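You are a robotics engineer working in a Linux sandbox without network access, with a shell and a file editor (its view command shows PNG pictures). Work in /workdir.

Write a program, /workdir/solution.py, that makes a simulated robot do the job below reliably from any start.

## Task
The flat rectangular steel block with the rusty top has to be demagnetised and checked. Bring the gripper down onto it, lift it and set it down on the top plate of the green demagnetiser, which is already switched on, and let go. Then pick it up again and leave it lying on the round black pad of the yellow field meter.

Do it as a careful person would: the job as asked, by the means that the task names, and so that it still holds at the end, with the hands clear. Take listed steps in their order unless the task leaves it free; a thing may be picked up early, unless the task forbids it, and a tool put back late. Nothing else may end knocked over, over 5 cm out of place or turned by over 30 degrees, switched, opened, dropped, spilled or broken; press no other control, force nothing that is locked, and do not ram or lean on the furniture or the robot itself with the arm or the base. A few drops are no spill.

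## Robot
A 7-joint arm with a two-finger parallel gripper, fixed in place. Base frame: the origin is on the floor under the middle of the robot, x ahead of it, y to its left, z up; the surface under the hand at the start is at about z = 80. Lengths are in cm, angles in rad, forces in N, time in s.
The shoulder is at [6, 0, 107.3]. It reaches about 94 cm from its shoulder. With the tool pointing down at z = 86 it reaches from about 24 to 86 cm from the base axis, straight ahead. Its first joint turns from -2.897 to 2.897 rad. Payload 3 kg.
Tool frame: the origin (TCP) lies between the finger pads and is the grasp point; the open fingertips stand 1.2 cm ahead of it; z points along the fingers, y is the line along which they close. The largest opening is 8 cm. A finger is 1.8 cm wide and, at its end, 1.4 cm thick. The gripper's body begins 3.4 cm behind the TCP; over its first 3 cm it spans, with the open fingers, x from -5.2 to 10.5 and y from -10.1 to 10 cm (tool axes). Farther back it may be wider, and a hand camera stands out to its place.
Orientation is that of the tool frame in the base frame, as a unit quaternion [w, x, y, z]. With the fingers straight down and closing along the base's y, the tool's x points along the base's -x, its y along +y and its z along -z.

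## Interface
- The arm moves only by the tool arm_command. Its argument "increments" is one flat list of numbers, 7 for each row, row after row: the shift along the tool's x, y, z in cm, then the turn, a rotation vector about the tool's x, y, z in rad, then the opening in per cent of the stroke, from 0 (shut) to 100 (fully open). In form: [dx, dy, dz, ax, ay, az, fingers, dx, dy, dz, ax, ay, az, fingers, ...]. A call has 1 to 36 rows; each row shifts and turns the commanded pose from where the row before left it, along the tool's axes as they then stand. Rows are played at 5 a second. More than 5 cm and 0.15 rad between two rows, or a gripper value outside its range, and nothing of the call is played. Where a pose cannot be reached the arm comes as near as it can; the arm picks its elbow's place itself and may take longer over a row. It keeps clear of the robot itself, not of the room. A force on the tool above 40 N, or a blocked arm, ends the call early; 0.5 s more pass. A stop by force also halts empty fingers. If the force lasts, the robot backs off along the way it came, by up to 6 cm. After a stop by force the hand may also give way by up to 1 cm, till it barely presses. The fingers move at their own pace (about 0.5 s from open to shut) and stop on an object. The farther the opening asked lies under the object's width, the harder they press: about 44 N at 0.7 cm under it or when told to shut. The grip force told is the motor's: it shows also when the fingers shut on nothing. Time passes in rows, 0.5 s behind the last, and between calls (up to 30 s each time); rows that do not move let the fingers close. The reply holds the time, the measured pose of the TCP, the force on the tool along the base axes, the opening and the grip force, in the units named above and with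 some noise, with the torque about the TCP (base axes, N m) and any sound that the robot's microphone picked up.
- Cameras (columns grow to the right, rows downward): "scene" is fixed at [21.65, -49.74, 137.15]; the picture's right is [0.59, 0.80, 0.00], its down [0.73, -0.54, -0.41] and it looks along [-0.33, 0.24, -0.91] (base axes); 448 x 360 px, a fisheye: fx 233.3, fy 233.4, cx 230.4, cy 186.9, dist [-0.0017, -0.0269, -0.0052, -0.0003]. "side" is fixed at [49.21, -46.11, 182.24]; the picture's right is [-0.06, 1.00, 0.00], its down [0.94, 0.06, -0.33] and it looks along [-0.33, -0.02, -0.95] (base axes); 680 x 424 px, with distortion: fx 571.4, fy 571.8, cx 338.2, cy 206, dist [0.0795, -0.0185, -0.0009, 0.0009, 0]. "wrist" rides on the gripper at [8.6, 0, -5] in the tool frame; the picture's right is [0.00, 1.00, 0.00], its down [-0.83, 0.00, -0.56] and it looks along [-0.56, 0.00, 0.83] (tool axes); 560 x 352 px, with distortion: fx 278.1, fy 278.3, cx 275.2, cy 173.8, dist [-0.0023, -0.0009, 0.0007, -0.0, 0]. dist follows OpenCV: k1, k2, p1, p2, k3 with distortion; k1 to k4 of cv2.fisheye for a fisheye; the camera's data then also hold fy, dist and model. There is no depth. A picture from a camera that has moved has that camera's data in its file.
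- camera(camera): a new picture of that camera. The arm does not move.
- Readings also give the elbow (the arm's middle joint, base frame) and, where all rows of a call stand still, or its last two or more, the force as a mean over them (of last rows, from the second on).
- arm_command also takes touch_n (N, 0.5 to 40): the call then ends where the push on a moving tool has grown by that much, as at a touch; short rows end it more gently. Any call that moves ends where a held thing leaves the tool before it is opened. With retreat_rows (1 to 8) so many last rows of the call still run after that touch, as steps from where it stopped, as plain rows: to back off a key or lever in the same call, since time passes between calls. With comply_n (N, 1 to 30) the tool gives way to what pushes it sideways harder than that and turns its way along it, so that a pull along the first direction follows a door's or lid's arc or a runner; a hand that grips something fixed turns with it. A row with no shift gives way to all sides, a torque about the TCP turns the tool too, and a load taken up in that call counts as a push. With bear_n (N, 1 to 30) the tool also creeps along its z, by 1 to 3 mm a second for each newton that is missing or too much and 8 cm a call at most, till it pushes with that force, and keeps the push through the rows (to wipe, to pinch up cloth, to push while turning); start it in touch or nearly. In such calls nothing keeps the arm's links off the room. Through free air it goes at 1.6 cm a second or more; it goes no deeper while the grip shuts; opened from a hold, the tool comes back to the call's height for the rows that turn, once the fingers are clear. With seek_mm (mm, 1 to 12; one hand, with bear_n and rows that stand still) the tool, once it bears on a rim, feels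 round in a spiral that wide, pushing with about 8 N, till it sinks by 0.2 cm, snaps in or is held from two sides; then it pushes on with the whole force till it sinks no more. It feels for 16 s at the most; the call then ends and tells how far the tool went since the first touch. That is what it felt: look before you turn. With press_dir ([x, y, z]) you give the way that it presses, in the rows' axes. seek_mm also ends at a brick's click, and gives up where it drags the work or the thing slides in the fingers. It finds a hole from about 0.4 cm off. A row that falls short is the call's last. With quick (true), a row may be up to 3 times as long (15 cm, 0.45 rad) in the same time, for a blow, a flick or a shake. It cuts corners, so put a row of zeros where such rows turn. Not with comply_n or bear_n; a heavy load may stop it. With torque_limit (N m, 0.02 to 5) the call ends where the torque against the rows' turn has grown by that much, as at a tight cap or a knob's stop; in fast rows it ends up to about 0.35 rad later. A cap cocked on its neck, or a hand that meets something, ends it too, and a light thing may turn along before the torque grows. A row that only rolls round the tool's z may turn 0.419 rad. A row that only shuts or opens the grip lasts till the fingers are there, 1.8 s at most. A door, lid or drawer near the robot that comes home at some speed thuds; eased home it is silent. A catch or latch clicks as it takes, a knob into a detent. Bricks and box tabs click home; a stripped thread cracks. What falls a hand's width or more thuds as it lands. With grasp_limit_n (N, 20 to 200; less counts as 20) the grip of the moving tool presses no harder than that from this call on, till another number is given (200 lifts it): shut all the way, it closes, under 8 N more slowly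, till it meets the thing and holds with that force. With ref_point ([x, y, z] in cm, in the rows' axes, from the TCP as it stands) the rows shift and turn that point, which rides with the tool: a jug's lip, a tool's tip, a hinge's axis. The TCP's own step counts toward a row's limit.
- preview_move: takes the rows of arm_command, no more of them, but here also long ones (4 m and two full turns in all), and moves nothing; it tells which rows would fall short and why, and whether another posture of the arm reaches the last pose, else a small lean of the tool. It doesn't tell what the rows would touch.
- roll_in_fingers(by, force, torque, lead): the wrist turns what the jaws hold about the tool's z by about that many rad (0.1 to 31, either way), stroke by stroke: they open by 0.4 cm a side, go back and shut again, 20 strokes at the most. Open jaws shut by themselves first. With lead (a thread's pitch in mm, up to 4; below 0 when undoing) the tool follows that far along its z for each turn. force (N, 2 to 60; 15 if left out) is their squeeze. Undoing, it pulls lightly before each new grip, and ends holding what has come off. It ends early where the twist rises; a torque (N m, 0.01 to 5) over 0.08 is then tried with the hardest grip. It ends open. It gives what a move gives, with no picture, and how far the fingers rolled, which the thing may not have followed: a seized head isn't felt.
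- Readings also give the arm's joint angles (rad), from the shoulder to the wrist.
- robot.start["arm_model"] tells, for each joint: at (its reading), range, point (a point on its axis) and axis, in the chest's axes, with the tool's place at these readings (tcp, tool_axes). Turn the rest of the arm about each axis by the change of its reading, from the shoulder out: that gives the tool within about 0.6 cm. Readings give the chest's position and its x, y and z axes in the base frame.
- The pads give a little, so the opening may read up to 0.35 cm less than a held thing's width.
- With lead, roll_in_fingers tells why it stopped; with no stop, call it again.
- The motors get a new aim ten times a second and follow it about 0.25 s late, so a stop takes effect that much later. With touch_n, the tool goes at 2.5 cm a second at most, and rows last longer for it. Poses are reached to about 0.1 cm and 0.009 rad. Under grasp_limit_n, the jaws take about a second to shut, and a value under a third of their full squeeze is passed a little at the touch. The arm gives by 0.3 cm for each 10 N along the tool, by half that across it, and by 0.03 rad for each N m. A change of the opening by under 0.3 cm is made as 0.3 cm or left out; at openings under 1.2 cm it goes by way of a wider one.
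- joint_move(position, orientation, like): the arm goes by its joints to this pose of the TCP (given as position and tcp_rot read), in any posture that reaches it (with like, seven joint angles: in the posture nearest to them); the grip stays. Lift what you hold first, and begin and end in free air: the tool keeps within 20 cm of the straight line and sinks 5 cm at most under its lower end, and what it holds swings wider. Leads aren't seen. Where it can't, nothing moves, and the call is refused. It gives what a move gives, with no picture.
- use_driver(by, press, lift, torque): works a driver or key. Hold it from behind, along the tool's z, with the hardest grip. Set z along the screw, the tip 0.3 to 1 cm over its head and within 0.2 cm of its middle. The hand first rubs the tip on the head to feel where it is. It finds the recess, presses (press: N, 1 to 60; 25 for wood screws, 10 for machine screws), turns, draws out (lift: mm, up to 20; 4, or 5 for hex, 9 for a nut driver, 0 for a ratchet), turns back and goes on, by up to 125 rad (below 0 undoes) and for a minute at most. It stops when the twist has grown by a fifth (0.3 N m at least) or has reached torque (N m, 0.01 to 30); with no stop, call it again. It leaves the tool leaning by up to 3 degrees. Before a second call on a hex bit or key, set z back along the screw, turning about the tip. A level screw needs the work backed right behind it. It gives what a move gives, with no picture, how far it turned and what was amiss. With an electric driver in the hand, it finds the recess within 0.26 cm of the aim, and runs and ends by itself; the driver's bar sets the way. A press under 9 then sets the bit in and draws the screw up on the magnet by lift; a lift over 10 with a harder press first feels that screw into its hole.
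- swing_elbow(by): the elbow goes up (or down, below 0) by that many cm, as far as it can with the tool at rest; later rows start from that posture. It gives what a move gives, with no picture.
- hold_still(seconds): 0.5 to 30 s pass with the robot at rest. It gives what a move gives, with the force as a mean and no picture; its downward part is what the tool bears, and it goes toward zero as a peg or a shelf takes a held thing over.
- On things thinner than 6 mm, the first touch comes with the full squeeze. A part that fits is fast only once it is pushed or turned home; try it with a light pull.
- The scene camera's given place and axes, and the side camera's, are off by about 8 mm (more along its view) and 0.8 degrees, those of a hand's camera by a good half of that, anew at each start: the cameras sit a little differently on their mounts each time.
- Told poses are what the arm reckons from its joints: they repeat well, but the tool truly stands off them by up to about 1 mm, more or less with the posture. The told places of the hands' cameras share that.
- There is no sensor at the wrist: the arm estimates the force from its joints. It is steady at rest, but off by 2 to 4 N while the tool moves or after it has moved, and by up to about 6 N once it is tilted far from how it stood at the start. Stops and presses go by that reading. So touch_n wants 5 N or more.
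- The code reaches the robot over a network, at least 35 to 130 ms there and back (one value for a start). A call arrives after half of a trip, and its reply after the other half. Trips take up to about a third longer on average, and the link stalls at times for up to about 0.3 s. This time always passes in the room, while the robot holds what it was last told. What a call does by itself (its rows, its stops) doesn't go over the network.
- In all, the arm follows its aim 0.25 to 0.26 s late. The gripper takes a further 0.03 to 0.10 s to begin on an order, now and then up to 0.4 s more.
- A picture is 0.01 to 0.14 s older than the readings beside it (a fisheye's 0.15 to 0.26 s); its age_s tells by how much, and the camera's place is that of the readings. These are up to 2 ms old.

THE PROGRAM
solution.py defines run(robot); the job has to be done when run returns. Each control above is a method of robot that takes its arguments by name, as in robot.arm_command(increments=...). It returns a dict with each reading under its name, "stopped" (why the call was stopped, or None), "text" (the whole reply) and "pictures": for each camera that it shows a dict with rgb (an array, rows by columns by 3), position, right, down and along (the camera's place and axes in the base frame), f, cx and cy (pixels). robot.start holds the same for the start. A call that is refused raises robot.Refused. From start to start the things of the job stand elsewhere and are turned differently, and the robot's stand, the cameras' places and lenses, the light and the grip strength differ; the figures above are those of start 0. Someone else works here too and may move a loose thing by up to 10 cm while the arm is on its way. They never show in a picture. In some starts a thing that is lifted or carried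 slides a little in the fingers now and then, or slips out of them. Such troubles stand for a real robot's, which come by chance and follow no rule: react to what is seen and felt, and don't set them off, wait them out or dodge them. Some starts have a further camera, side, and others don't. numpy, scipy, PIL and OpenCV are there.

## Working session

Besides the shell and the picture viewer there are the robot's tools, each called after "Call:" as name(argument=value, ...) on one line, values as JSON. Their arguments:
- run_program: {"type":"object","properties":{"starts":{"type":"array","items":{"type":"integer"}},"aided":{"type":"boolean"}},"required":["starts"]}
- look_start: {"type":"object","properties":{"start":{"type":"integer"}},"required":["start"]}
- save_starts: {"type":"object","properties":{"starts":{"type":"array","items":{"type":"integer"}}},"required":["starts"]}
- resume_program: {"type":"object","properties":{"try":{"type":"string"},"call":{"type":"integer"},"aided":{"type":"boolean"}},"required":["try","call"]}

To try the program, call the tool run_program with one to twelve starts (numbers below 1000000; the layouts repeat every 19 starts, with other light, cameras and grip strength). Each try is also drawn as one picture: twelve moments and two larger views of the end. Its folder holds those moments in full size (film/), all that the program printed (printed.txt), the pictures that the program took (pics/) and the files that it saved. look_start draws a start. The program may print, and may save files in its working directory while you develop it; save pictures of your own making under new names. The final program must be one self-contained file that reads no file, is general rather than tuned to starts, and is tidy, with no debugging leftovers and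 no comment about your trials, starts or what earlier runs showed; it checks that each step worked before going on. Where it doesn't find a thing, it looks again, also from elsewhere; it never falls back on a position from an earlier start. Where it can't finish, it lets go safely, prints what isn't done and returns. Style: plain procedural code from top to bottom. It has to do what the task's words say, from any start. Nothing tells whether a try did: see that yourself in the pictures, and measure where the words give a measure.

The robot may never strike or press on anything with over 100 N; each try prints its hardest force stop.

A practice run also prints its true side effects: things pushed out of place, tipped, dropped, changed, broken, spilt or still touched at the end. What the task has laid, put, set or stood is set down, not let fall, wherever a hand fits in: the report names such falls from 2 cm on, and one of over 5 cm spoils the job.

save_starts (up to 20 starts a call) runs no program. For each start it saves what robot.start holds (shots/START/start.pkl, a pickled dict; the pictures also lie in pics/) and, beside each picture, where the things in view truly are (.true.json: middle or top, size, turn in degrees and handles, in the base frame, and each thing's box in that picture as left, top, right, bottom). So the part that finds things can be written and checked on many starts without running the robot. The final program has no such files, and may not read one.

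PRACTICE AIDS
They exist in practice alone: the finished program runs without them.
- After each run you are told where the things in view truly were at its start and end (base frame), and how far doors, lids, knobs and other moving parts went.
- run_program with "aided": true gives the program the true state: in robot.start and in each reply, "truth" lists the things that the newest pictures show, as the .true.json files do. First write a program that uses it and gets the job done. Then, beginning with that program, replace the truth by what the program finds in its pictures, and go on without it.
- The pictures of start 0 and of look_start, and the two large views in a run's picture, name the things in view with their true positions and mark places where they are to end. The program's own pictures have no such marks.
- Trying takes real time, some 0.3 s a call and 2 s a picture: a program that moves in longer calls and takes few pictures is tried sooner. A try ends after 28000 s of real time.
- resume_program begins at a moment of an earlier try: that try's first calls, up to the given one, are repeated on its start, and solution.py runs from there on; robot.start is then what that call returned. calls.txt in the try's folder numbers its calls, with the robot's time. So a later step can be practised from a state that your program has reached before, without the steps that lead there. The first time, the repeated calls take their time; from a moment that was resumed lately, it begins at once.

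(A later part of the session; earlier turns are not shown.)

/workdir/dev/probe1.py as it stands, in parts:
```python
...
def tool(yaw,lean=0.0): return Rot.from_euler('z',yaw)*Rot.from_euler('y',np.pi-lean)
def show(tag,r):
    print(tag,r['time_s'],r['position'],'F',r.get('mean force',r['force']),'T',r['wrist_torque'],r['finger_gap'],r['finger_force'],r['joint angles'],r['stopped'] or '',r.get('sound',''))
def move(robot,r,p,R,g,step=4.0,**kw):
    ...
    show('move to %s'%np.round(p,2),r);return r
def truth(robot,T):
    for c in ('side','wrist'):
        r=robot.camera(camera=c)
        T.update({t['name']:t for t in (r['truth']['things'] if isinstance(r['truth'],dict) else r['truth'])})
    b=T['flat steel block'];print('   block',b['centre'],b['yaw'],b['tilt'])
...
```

Call:
run_program(starts=[5], aided=true)

```text
start 5: the program ran to its end; ended at 88 s after 60 calls; force stops 1, the hardest at 40 N; side effects: none; picture: runs/004_start5/film.png
truly, at the start (base frame, cm): flat steel block middle [28.6, 32.6, 81.7], turned -109.0 degrees; demagnetiser plate top [77.5, -2.0, 88.5], turned -90.0 degrees; field meter pad top [40.0, -12.8, 84.2], turned -90.0 degrees; steel bush middle [51.5, -11.3, 83.0], turned -84.0 degrees; steel bush middle [55.0, -3.3, 82.5], turned -92.0 degrees; steel bush middle [51.5, 4.7, 82.0], turned -100.0 degrees; gauge zero button middle [43.1, -40.2, 109.3], slid to -0.0 (shut 0.0, open 0.4); demagnetiser switch middle [68.9, -9.4, 84.4], turned to 22.0 degrees (shut -22.0, open 22.0); field meter middle [39.0, -12.8, 82.1], turned -90.0 degrees; wire brush middle [64.0, -12.8, 82.0], turned -88.0 degrees; grease tin middle [64.0, 6.7, 81.7], turned -90.0 degrees; parts bin middle [79.5, 14.0, 138.5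], turned -89.0 degrees; gauge probe middle [46.5, -42.0, 105.5], slid to 0.0 (shut 0.0, open 10.5); tare key middle [60.3, 18.0, 85.0], slid to -0.0 (shut 0.0, open 0.2); gauge on button middle [43.1, -43.8, 109.3], slid to -0.0 (shut 0.0, open 0.4); spray bottle trigger middle [79.4, -35.4, 108.5], turned to -0.0 degrees (shut 0.0, open 20.0)
truly, at the end (base frame, cm): flat steel block middle [28.6, 32.3, 81.7], turned -109.0 degrees; demagnetiser plate top [77.5, -2.0, 88.5], turned -90.0 degrees; field meter pad top [40.0, -12.8, 84.2], turned -90.0 degrees; flanged stub middle [51.5, 36.2, 82.2], turned -90.0 degrees; tare key middle [60.3, 18.0, 85.0], slid to -0.0 (shut 0.0, open 0.2); steel bush middle [51.5, 4.7, 82.0], turned -100.0 degrees; grease tin middle [64.0, 6.7, 81.7], turned -90.0 degrees
truly, parts that move: gauge zero button slides from 0 (shut) to 4 (open) mm: -0 at the start, -0 to -0 on the way, -0 at the end; demagnetiser switch turns from -22 (shut) to 22 (open) degrees: 22 at the start, 22 to 22 on the way, 22 at the end; gauge probe slides from 0 (shut) to 105 (open) mm: 0 at the start, 0 to 0 on the way, 0 at the end; tare key slides from 0 (shut) to 2 (open) mm: -0 at the start, -0 to -0 on the way, -0 at the end; gauge on button slides from 0 (shut) to 4 (open) mm: -0 at the start, -0 to -0 on the way, -0 at the end; spray bottle trigger turns from 0 (shut) to 20 (open) degrees: -0 at the start, -0 to -0 on the way, -0 at the end
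k [28.6, 32.5, 84.7] -109.0 1
move to [28.93 43.55 85.2 ] 65.2 [28.98, 43.56, 85.04] F [-1.2, -1.2, -15.5] T [0.34, -0.23, 0.11] 6.0 24.0 [0.48, 0.29, 0.569, 2.414, -0.319, 0.51, 0.079]  
move to [28.93 33.55 85.2 ] 67.1 [28.92, 33.55, 85.3] F [-0.1, 0.8, -16.4] T [0.11, -0.07, 0.08] 6.0 23.6 [0.325, 0.059, 0.628, 2.707, -0.099, 0.393, -0.197]  
   block [28.6, 32.6, 84.7] -109.0 2
move to [28.93 33.55 81.2 ] 70.5 [28.96, 33.57, 82.5] F [-0.3, 0.7, -15.6] T [0.08, -0.09, 0.02] 6.0 23.6 [0.358, 0.173, 0.553, 2.688, -0.281, 0.326, -0.07] stopped in row 14: the force on the tool changed by as much as was asked; the commanded pose now lies on the row's line, as far along as the tool got 
open 71.9 [28.97, 33.57, 82.4] F [-0.79, 0.62, -1.0] T [-0.04, -0.09, 0.09] 8.01 0.0 [0.368, 0.175, 0.539, 2.69, -0.311, 0.314, -0.042]  
move to [28.6 32.6 91.7] 73.3 [28.6, 32.55, 91.72] F [-0.8, 1.2, -1.0] T [-0.09, -0.13, 0.05] 8.01 0.1 [0.356, -0.211, 0.641, 2.723, 0.234, 0.6, -0.445]  
   block [28.7, 32.6, 81.7] -109.0 0
move to [29.19 34.02 86.7 ] 74.4 [29.15, 34.07, 86.7] F [0.4, 0.1, -0.2] T [0.08, -0.02, 0.13] 8.01 0.0 [0.288, 0.019, 0.681, 2.693, -0.037, 0.431, -0.237]  
OFFSET 1.5 0.3
move to [29.19 34.02 82.  ] 78.0 [29.22, 34.08, 82.06] F [-0.7, -0.3, 0.6] T [0.1, -0.12, 0.06] 8.01 0.2 [0.349, 0.204, 0.553, 2.667, -0.339, 0.323, -0.023]  
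shut 79.3 [29.21, 34.08, 82.06] F [-0.75, -0.16, 1.06] T [0.17, 0.34, 0.28] 6.0 23.9 [0.351, 0.204, 0.552, 2.667, -0.342, 0.323, -0.017]  
move to [29.19 34.02 85.  ] 80.9 [29.19, 33.98, 85.16] F [-1.1, 0.8, -12.3] T [0.23, -0.16, 0.03] 6.0 24.0 [0.276, 0.08, 0.668, 2.697, -0.124, 0.375, -0.192]  
   block [28.8, 32.8, 83.7] -109.0 21
move to [29.19 44.02 85.  ] 82.7 [29.26, 44.05, 84.7] F [-0.5, -1.0, -11.1] T [0.03, -0.18, -0.02] 6.0 23.4 [0.461, 0.319, 0.588, 2.386, -0.358, 0.529, 0.105]  
move to [29.19 34.02 85.  ] 84.4 [29.18, 33.94, 84.99] F [-0.7, 0.3, -14.0] T [0.06, -0.14, 0.12] 6.0 24.2 [0.276, 0.086, 0.667, 2.697, -0.138, 0.375, -0.169]  
   block [28.8, 32.8, 83.4] -109.0 20
move to [29.19 34.02 81.  ] 87.1 [29.23, 33.98, 83.11] F [-1.8, 0.7, -11.2] T [-0.17, 0.13, 0.04] 6.0 24.4 [0.311, 0.164, 0.604, 2.677, -0.279, 0.344, -0.066] stopped in row 10: the force on the tool changed by as much as was asked; the commanded pose now lies on the row's line, as far along as the tool got 
open 88.5 [29.21, 33.99, 83.01] F [-0.83, 0.13, -2.34] T [0.07, -0.07, 0.03] 7.98 0.0 [0.312, 0.168, 0.6, 2.677, -0.286, 0.342, -0.061]
```

```bash
cd /workdir; cut -c1-125 runs/004_start5/printed.txt
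```

```text
move to [28.6 32.6 88.7] 4.6 [28.65, 32.61, 88.7] F [-0.5, 0.0, -0.5] T [0.05, -0.05, 0.16] 8.01 0.1 [0.527, -0.091, 0.452, 2
   block [28.6, 32.6, 81.7] -109.0 0
move to [28.7  32.88 86.7 ] 5.5 [28.67, 32.94, 86.72] F [-1.0, 0.4, 0.0] T [-0.06, -0.08, 0.02] 8.01 0.0 [0.515, -0.014, 0.45
OFFSET 0.3 0
move to [28.7  32.88 81.7 ] 9.3 [28.71, 32.96, 81.77] F [-0.8, 0.2, 1.0] T [0.08, -0.14, 0.04] 8.01 0.0 [0.541, 0.169, 0.375,
shut 10.6 [28.72, 32.94, 81.77] F [-0.92, -0.26, 1.44] T [0.34, 0.22, 0.21] 6.0 24.0 [0.536, 0.169, 0.38, 2.712, -0.237, 0.27
move to [28.7  32.88 84.7 ] 12.2 [28.66, 32.82, 84.63] F [-0.8, 0.6, -17.3] T [-0.07, -0.09, -0.06] 6.0 23.9 [0.499, 0.059, 0
   block [28.5, 32.5, 84.6] -109.0 0
move to [28.7  42.88 84.7 ] 14.0 [28.71, 42.85, 84.76] F [0.5, -0.6, -16.2] T [0.07, -0.04, 0.05] 6.0 23.7 [0.616, 0.257, 0.4
move to [28.7  32.88 84.7 ] 15.5 [28.7, 32.91, 84.71] F [-0.3, 1.0, -15.3] T [0.08, -0.05, -0.01] 6.0 23.7 [0.483, 0.059, 0.4
   block [28.6, 32.6, 84.7] -109.0 0
move to [28.7  32.88 80.7 ] 18.9 [28.77, 32.88, 81.83] F [0.4, 0.8, -16.3] T [0.08, 0.02, 0.11] 6.0 23.7 [0.517, 0.168, 0.398
open 20.3 [28.75, 32.93, 81.82] F [0.05, 0.2, -1.26] T [0.07, 0.05, 0.06] 8.01 0.0 [0.518, 0.169, 0.396, 2.712, -0.23, 0.283,
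move to [28.6 32.6 91.7] 21.6 [28.52, 32.59, 91.7] F [-0.8, -0.8, -2.0] T [0.05, -0.04, 0.09] 8.01 0.2 [0.508, -0.194, 0.487,
   block [28.6, 32.6, 81.7] -109.0 0
move to [28.8  33.17 86.7 ] 22.6 [28.76, 33.19, 86.66] F [-1.3, 0.4, 0.2] T [0.05, -0.22, 0.06] 8.01 0.1 [0.466, -0.005, 0.50
OFFSET 0.6 0
move to [28.8  33.17 81.7 ] 26.2 [28.82, 33.23, 81.79] F [-1.1, -0.4, 1.5] T [0.16, -0.12, 0.08] 8.01 0.1 [0.499, 0.178, 0.41
shut 27.9 [28.83, 33.22, 81.76] F [0.35, 0.38, 1.44] T [0.18, 0.27, 0.19] 6.0 23.8 [0.499, 0.178, 0.414, 2.704, -0.253, 0.283
move to [28.8  33.17 84.7 ] 29.6 [28.74, 33.08, 84.7] F [-0.1, 1.1, -16.4] T [0.1, -0.03, 0.07] 6.0 23.8 [0.454, 0.063, 0.497
   block [28.5, 32.4, 84.7] -109.0 0
move to [28.8  43.17 84.7 ] 31.4 [28.69, 43.2, 84.65] F [-0.1, -0.6, -15.2] T [0.24, 0.01, 0.07] 6.0 23.6 [0.583, 0.272, 0.47
move to [28.8  33.17 84.7 ] 33.3 [28.85, 33.18, 84.76] F [0.1, 0.7, -16.9] T [0.02, -0.04, 0.01] 6.0 23.5 [0.449, 0.066, 0.49
   block [28.6, 32.5, 84.7] -109.0 0
move to [28.8  33.17 80.7 ] 36.8 [28.85, 33.16, 81.78] F [0.0, 0.4, -16.0] T [0.14, -0.11, -0.01] 6.0 24.0 [0.483, 0.178, 0.4
open 37.6 [28.96, 33.24, 81.79] F [-0.82, -0.8, -11.07] T [0.09, -0.04, -0.01] 8.01 0.1 [0.483, 0.18, 0.424, 2.698, -0.267, 0
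move to [28.6 32.5 91.7] 38.9 [28.49, 32.51, 91.67] F [-1.1, 1.1, -1.6] T [-0.14, -0.13, -0.03] 8.01 0.1 [0.463, -0.199, 0.53
   block [28.6, 32.6, 81.7] -109.0 0
move to [28.93 33.55 86.7 ] 39.9 [28.87, 33.55, 86.71] F [-0.8, 0.7, 0.9] T [-0.04, -0.12, 0.01] 8.01 0.1 [0.412, 0.003, 0.56
OFFSET 1.0 0
move to [28.93 33.55 81.7 ] 43.7 [28.95, 33.46, 81.73] F [-1.0, 0.3, 0.5] T [-0.04, -0.08, 0.01] 8.01 0.0 [0.456, 0.188, 0.45
shut 45.0 [28.96, 33.46, 81.74] F [-1.2, 0.56, 0.98] T [-0.37, -0.53, -0.13] 6.0 23.7 [0.454, 0.188, 0.454, 2.691, -0.288, 0.
move to [28.93 33.55 84.7 ] 46.6 [28.9, 33.48, 84.76] F [-1.6, 0.6, -17.6] T [0.15, -0.25, 0.05] 6.0 24.1 [0.405, 0.073, 0.54
   block [28.6, 32.6, 84.7] -109.0 2
move to [28.93 43.55 84.7 ] 48.4 [28.9, 43.65, 84.58] F [-0.8, -0.9, -15.6] T [0.2, -0.17, -0.04] 6.0 23.8 [0.546, 0.29, 0.50
move to [28.93 33.55 84.7 ] 50.1 [28.92, 33.53, 84.85] F [-1.2, 0.4, -17.0] T [0.13, -0.22, 0.06] 6.0 24.4 [0.396, 0.073, 0.5
   block [28.6, 32.6, 84.5] -109.0 5
move to [28.93 33.55 80.7 ] 53.4 [28.9, 33.54, 82.1] F [-0.7, 0.1, -16.7] T [0.07, -0.09, 0.11] 6.0 24.3 [0.433, 0.178, 0.482
open 54.7 [28.92, 33.54, 81.99] F [-0.86, 0.38, -2.07] T [-0.18, 0.01, 0.07] 8.01 0.1 [0.426, 0.182, 0.485, 2.691, -0.271, 0.
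move to [28.6 32.6 91.5] 56.1 [28.57, 32.62, 91.53] F [-1.2, 1.0, -0.7] T [-0.02, -0.16, 0.05] 8.01 0.1 [0.408, -0.197, 0.588
   block [28.6, 32.6, 81.7] -109.0 0
move to [28.93 33.55 86.7 ] 57.2 [28.97, 33.47, 86.69] F [-0.4, -0.4, -0.6] T [0.12, 0.01, 0.13] 8.01 0.0 [0.346, 0.003, 0.62
OFFSET 1.0 0.5
move to [28.93 33.55 82.2 ] 60.5 [28.77, 33.57, 82.27] F [-0.8, -0.2, 1.3] T [-0.05, -0.09, 0.09] 8.01 0.1 [0.391, 0.175, 0.5
shut 61.9 [28.78, 33.56, 82.28] F [-0.87, -0.01, 1.73] T [-0.2, 0.01, 0.3] 6.0 24.3 [0.379, 0.176, 0.531, 2.695, -0.295, 0.30
move to [28.93 33.55 85.2 ] 63.4 [28.92, 33.47, 85.19] F [-1.4, 0.3, -17.9] T [0.06, -0.22, 0.09] 6.0 23.8 [0.325, 0.059, 0.6
   block [28.6, 32.5, 84.7] -109.0 1
move to [28.93 43.55 85.2 ] 65.2 [28.98, 43.56, 85.04] F [-1.2, -1.2, -15.5] T [0.34, -0.23, 0.11] 6.0 24.0 [0.48, 0.29, 0.56
move to [28.93 33.55 85.2 ] 67.1 [28.92, 33.55, 85.3] F [-0.1, 0.8, -16.4] T [0.11, -0.07, 0.08] 6.0 23.6 [0.325, 0.059, 0.62
   block [28.6, 32.6, 84.7] -109.0 2
move to [28.93 33.55 81.2 ] 70.5 [28.96, 33.57, 82.5] F [-0.3, 0.7, -15.6] T [0.08, -0.09, 0.02] 6.0 23.6 [0.358, 0.173, 0.55
open 71.9 [28.97, 33.57, 82.4] F [-0.79, 0.62, -1.0] T [-0.04, -0.09, 0.09] 8.01 0.0 [0.368, 0.175, 0.539, 2.69, -0.311, 0.31
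move to [28.6 32.6 91.7] 73.3 [28.6, 32.55, 91.72] F [-0.8, 1.2, -1.0] T [-0.09, -0.13, 0.05] 8.01 0.1 [0.356, -0.211, 0.641,
   block [28.7, 32.6, 81.7] -109.0 0
move to [29.19 34.02 86.7 ] 74.4 [29.15, 34.07, 86.7] F [0.4, 0.1, -0.2] T [0.08, -0.02, 0.13] 8.01 0.0 [0.288, 0.019, 0.681,
OFFSET 1.5 0.3
move to [29.19 34.02 82.  ] 78.0 [29.22, 34.08, 82.06] F [-0.7, -0.3, 0.6] T [0.1, -0.12, 0.06] 8.01 0.2 [0.349, 0.204, 0.553
shut 79.3 [29.21, 34.08, 82.06] F [-0.75, -0.16, 1.06] T [0.17, 0.34, 0.28] 6.0 23.9 [0.351, 0.204, 0.552, 2.667, -0.342, 0.3
move to [29.19 34.02 85.  ] 80.9 [29.19, 33.98, 85.16] F [-1.1, 0.8, -12.3] T [0.23, -0.16, 0.03] 6.0 24.0 [0.276, 0.08, 0.66
   block [28.8, 32.8, 83.7] -109.0 21
move to [29.19 44.02 85.  ] 82.7 [29.26, 44.05, 84.7] F [-0.5, -1.0, -11.1] T [0.03, -0.18, -0.02] 6.0 23.4 [0.461, 0.319, 0.
move to [29.19 34.02 85.  ] 84.4 [29.18, 33.94, 84.99] F [-0.7, 0.3, -14.0] T [0.06, -0.14, 0.12] 6.0 24.2 [0.276, 0.086, 0.6
   block [28.8, 32.8, 83.4] -109.0 20
move to [29.19 34.02 81.  ] 87.1 [29.23, 33.98, 83.11] F [-1.8, 0.7, -11.2] T [-0.17, 0.13, 0.04] 6.0 24.4 [0.311, 0.164, 0.6
open 88.5 [29.21, 33.99, 83.01] F [-0.83, 0.13, -2.34] T [0.07, -0.07, 0.03] 7.98 0.0 [0.312, 0.168, 0.6, 2.677, -0.286, 0.34
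```

```bash
cd /workdir; grep -n "passed" -B1 runs/004_start5/printed.txt; python3 - <<'E'
import pickle,cv2,numpy as np
ims=[]
for i in range(19):
    p=pickle.load(open(f'shots/{i}/start.pkl','rb'))['pictures']['wrist']
    print(i,p['rgb'].shape,p['f'],p['fy'],p['cx'],p['cy'],p['dist'],p['model'])
    if i in (0,3,6,11,13,17):
        ims.append(cv2.resize(p['rgb'][240:352,60:500,::-1],None,fx=2,fy=2,interpolation=cv2.INTER_CUBIC))
cv2.imwrite('dev/a.png',np.vstack([np.hstack(ims[k:k+2]) for k in (0,2,4)]))
E
```

```text
25-move to [28.8  33.17 80.7 ] 36.8 [28.85, 33.16, 81.78] F [0.0, 0.4, -16.0] T [0.14, -0.11, -0.01] 6.0 24.0 [0.483, 0.178, 0.428, 2.702, -0.264, 0.29, -0.079] stopped in row 15: the force on the tool changed by as much as was asked; the commanded pose now lies on the row's line, as far along as the tool got 
26:open 37.6 [28.96, 33.24, 81.79] F [-0.82, -0.8, -11.07] T [0.09, -0.04, -0.01] 8.01 0.1 [0.483, 0.18, 0.424, 2.698, -0.267, 0.288, -0.077] stopped in row 1: the force on the tool passed its limit at 40 N (the readings are from after the stop); the commanded pose is now the measured one 
0 (352, 560, 3) 278.1 278.3 275.2 173.8 [-0.0023 -0.0009  0.0007 -0.      0.    ] radial
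1 (352, 560, 3) 278.1 278.3 275.2 173.8 [-0.0023 -0.0009  0.0007 -0.      0.    ] radial
2 (352, 560, 3) 278.1 278.3 275.2 173.8 [-0.0023 -0.0009  0.0007 -0.      0.    ] radial
3 (352, 560, 3) 278.1 278.3 275.2 173.8 [-0.0023 -0.0009  0.0007 -0.      0.    ] radial
4 (352, 560, 3) 278.1 278.3 275.2 173.8 [-0.0023 -0.0009  0.0007 -0.      0.    ] radial
5 (352, 560, 3) 278.1 278.3 275.2 173.8 [-0.0023 -0.0009  0.0007 -0.      0.    ] radial
6 (352, 560, 3) 278.1 278.3 275.2 173.8 [-0.0023 -0.0009  0.0007 -0.      0.    ] radial
7 (352, 560, 3) 278.1 278.3 275.2 173.8 [-0.0023 -0.0009  0.0007 -0.      0.    ] radial
8 (352, 560, 3) 278.1 278.3 275.2 173.8 [-0.0023 -0.0009  0.0007 -0.      0.    ] radial
9 (352, 560, 3) 278.1 278.3 275.2 173.8 [-0.0023 -0.0009  0.0007 -0.      0.    ] radial
10 (352, 560, 3) 278.1 278.3 275.2 173.8 [-0.0023 -0.0009  0.0007 -0.      0.    ] radial
11 (352, 560, 3) 278.1 278.3 275.2 173.8 [-0.0023 -0.0009  0.0007 -0.      0.    ] radial
12 (352, 560, 3) 278.1 278.3 275.2 173.8 [-0.0023 -0.0009  0.0007 -0.      0.    ] radial
13 (352, 560, 3) 278.1 278.3 275.2 173.8 [-0.0023 -0.0009  0.0007 -0.      0.    ] radial
14 (352, 560, 3) 278.1 278.3 275.2 173.8 [-0.0023 -0.0009  0.0007 -0.      0.    ] radial
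15 (352, 560, 3) 278.1 278.3 275.2 173.8 [-0.0023 -0.0009  0.0007 -0.      0.    ] radial
16 (352, 560, 3) 278.1 278.3 275.2 173.8 [-0.0023 -0.0009  0.0007 -0.      0.    ] radial
17 (352, 560, 3) 278.1 278.3 275.2 173.8 [-0.0023 -0.0009  0.0007 -0.      0.    ] radial
18 (352, 560, 3) 278.1 278.3 275.2 173.8 [-0.0023 -0.0009  0.0007 -0.      0.    ] radial
```

View /workdir/dev/a.png

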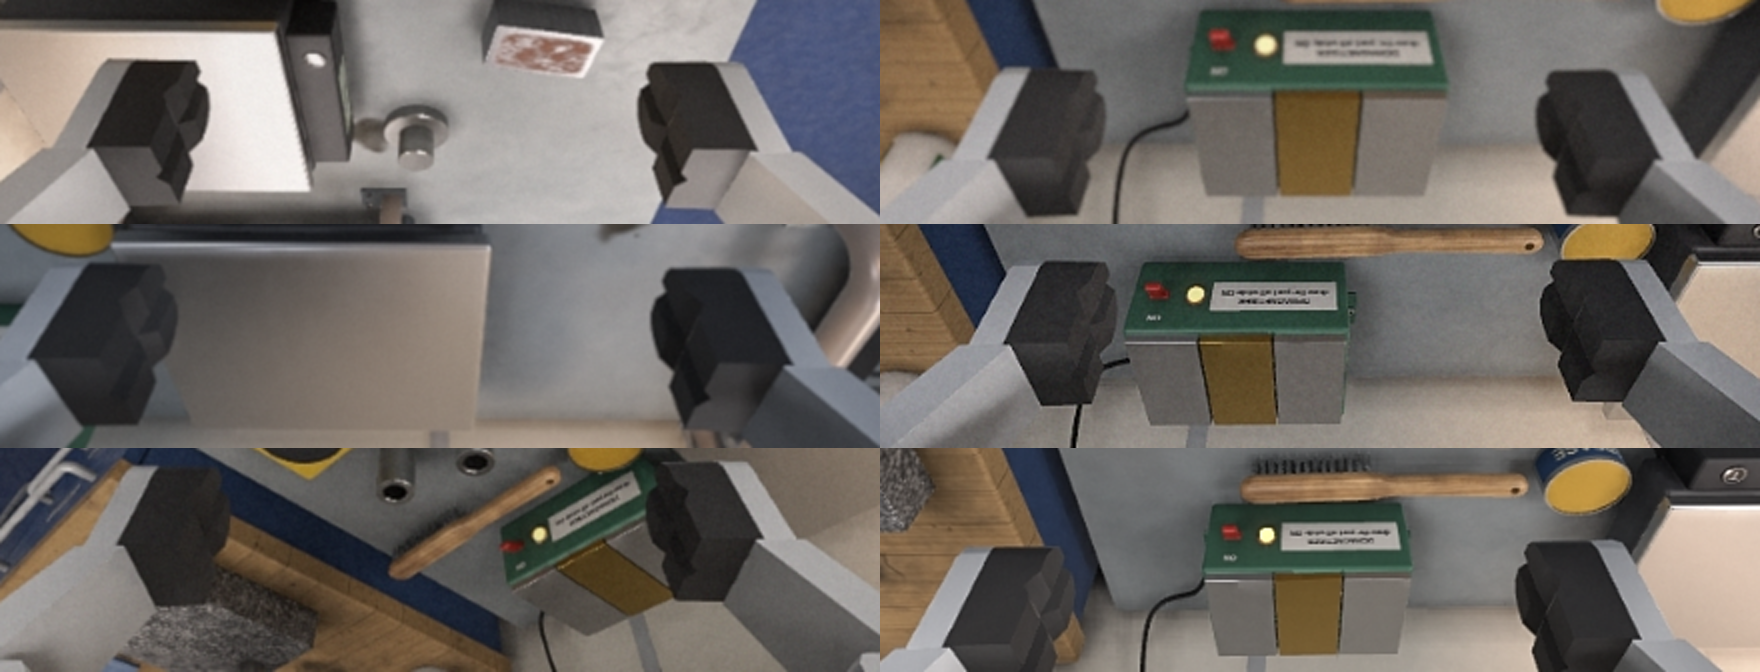

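```bash
cd /workdir; python3 - <<'E'
s=open('dev/probe1.py').read()
s=s[:s.index('def truth')]
s=s.replace("def show(tag,r):\n    print(","LOG=[]\nDATA=[]\ndef log(*a): LOG.append(' '.join(str(x) for x in a))\ndef show(tag,r):\n    log(")
s+='''
import pickle
def things(r): return {t['name']:t for t in (r['truth']['things'] if isinstance(r['truth'],dict) else r['truth'])}
def shot(robot,T,tag,r):
    q=robot.camera(camera='wrist');t=things(q);T.update(t)
    DATA.append(dict(tag=tag,pic=q['pictures']['wrist'],truth=t,position=r['position'],tcp_rot=r['tcp_rot']))
    b=T['flat steel block'];log('   ',tag,'block',b['centre'],b['yaw'],b['tilt'],'pad',T['field meter pad']['top'])
def gy(b):
    bc=np.array(b['centre']);az=np.arctan2(bc[1],bc[0]-6)
    return bc,az+(np.radians(b['yaw'])-az+np.pi/2)%np.pi-np.pi/2
def run(robot):
    try: work(robot)
    finally:
        pickle.dump(DATA,open('data.pkl','wb'));open('log.txt','w').write('\\n'.join(LOG))
def work(robot):
    r=robot.start;T=things(r)
    d=T['demagnetiser plate'];dy=np.radians(d['yaw']+90);u=np.array([np.cos(dy),np.sin(dy),0]);dt=np.array(d['top'])
    for a in (0.7,0):
        r=move(robot,r,[6+32*np.cos(dy+a),32*np.sin(dy+a),112],tool(dy+a),100,step=4.9);shot(robot,T,'ring',r)
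    for a in (-0.9,0.9,0):
        r=move(robot,r,np.array(T['field meter pad']['top'])+[0,0,12],tool(dy+a),100,step=4.9);shot(robot,T,'cal',r)
    lean=np.radians(9 if np.hypot(dt[0]-6,dt[1])>79 else 0)
    r=move(robot,r,dt-8*u+[0,0,8],tool(dy,0.16),100,step=4.9);shot(robot,T,'plate',r)
    r=move(robot,r,dt-22*u+[0,0,8],tool(dy,0.16),100,step=4.9)
    for goal in ('demagnetiser plate','field meter pad'):
      for k in range(3):
        bc,yaw=gy(T['flat steel block'])
        if bc[2]<88:
            r=move(robot,r,bc+[0,0,18],tool(yaw,0),100,step=4.9);shot(robot,T,'high',r)
        for j in range(3):
            bc,yaw=gy(T['flat steel block'])
            r=move(robot,r,bc+[0,0,7],tool(yaw,lean),100);shot(robot,T,'hover',r)
            if np.linalg.norm(bc-T['flat steel block']['centre'])<0.3: break
            print('moved',bc,T['flat steel block']['centre'])
        g=bc+[0,0,0.3]
        r=move(robot,r,g,tool(yaw,lean),100,step=0.7,touch_n=8);shot(robot,T,'around',r)
        r=robot.arm_command(increments=[0,0,0,0,0,0,0]*3);show('shut',r)
        def lost(r):
            if r['finger_gap']>5: return False
            p=np.array(r['position'])
            q=robot.arm_command(increments=[0,0,0,0,0,0,100]*3);shot(robot,T,'lost',q)
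            b=T['flat steel block'];print('LOST from',bc,'at',p,'->',b['centre'],b['tilt']);return True
        r=move(robot,r,[bc[0],bc[1],93],tool(yaw,lean),0,step=1.5)
        if lost(r): continue
        shot(robot,T,'held',r)
        r=move(robot,r,dt-20*u+[0,0,4.5],tool(dy,lean),0,step=3)
        if lost(r): continue
        if goal=='field meter pad':
            r=move(robot,r,np.array(T[goal]['top'])+[0,0,10],tool(dy,lean),0,step=3)
            if lost(r): continue
            shot(robot,T,'heldpad',r)
        mt=np.array(T[goal]['top'])
        r=move(robot,r,mt+[0,0,4.5],tool(dy,lean),0,step=3)
        if lost(r): continue
        shot(robot,T,'heldlow',r)
        r=move(robot,r,mt+[0,0,1],tool(dy,lean),0,step=0.25,touch_n=10)
        r=robot.arm_command(increments=[0,0,0,0,0,0,74,0,0,0,0,0,0,80,0,0,0,0,0,0,100]);show('open',r)
        if r['stopped']: print(r['stopped'])
        r=move(robot,r,mt+[0,0,8],tool(dy,lean),100,step=2);shot(robot,T,'placed',r)
        break
'''
open('solution.py','w').write(s);open('dev/collect.py','w').write(s)
E
```

```text
(no output)
```

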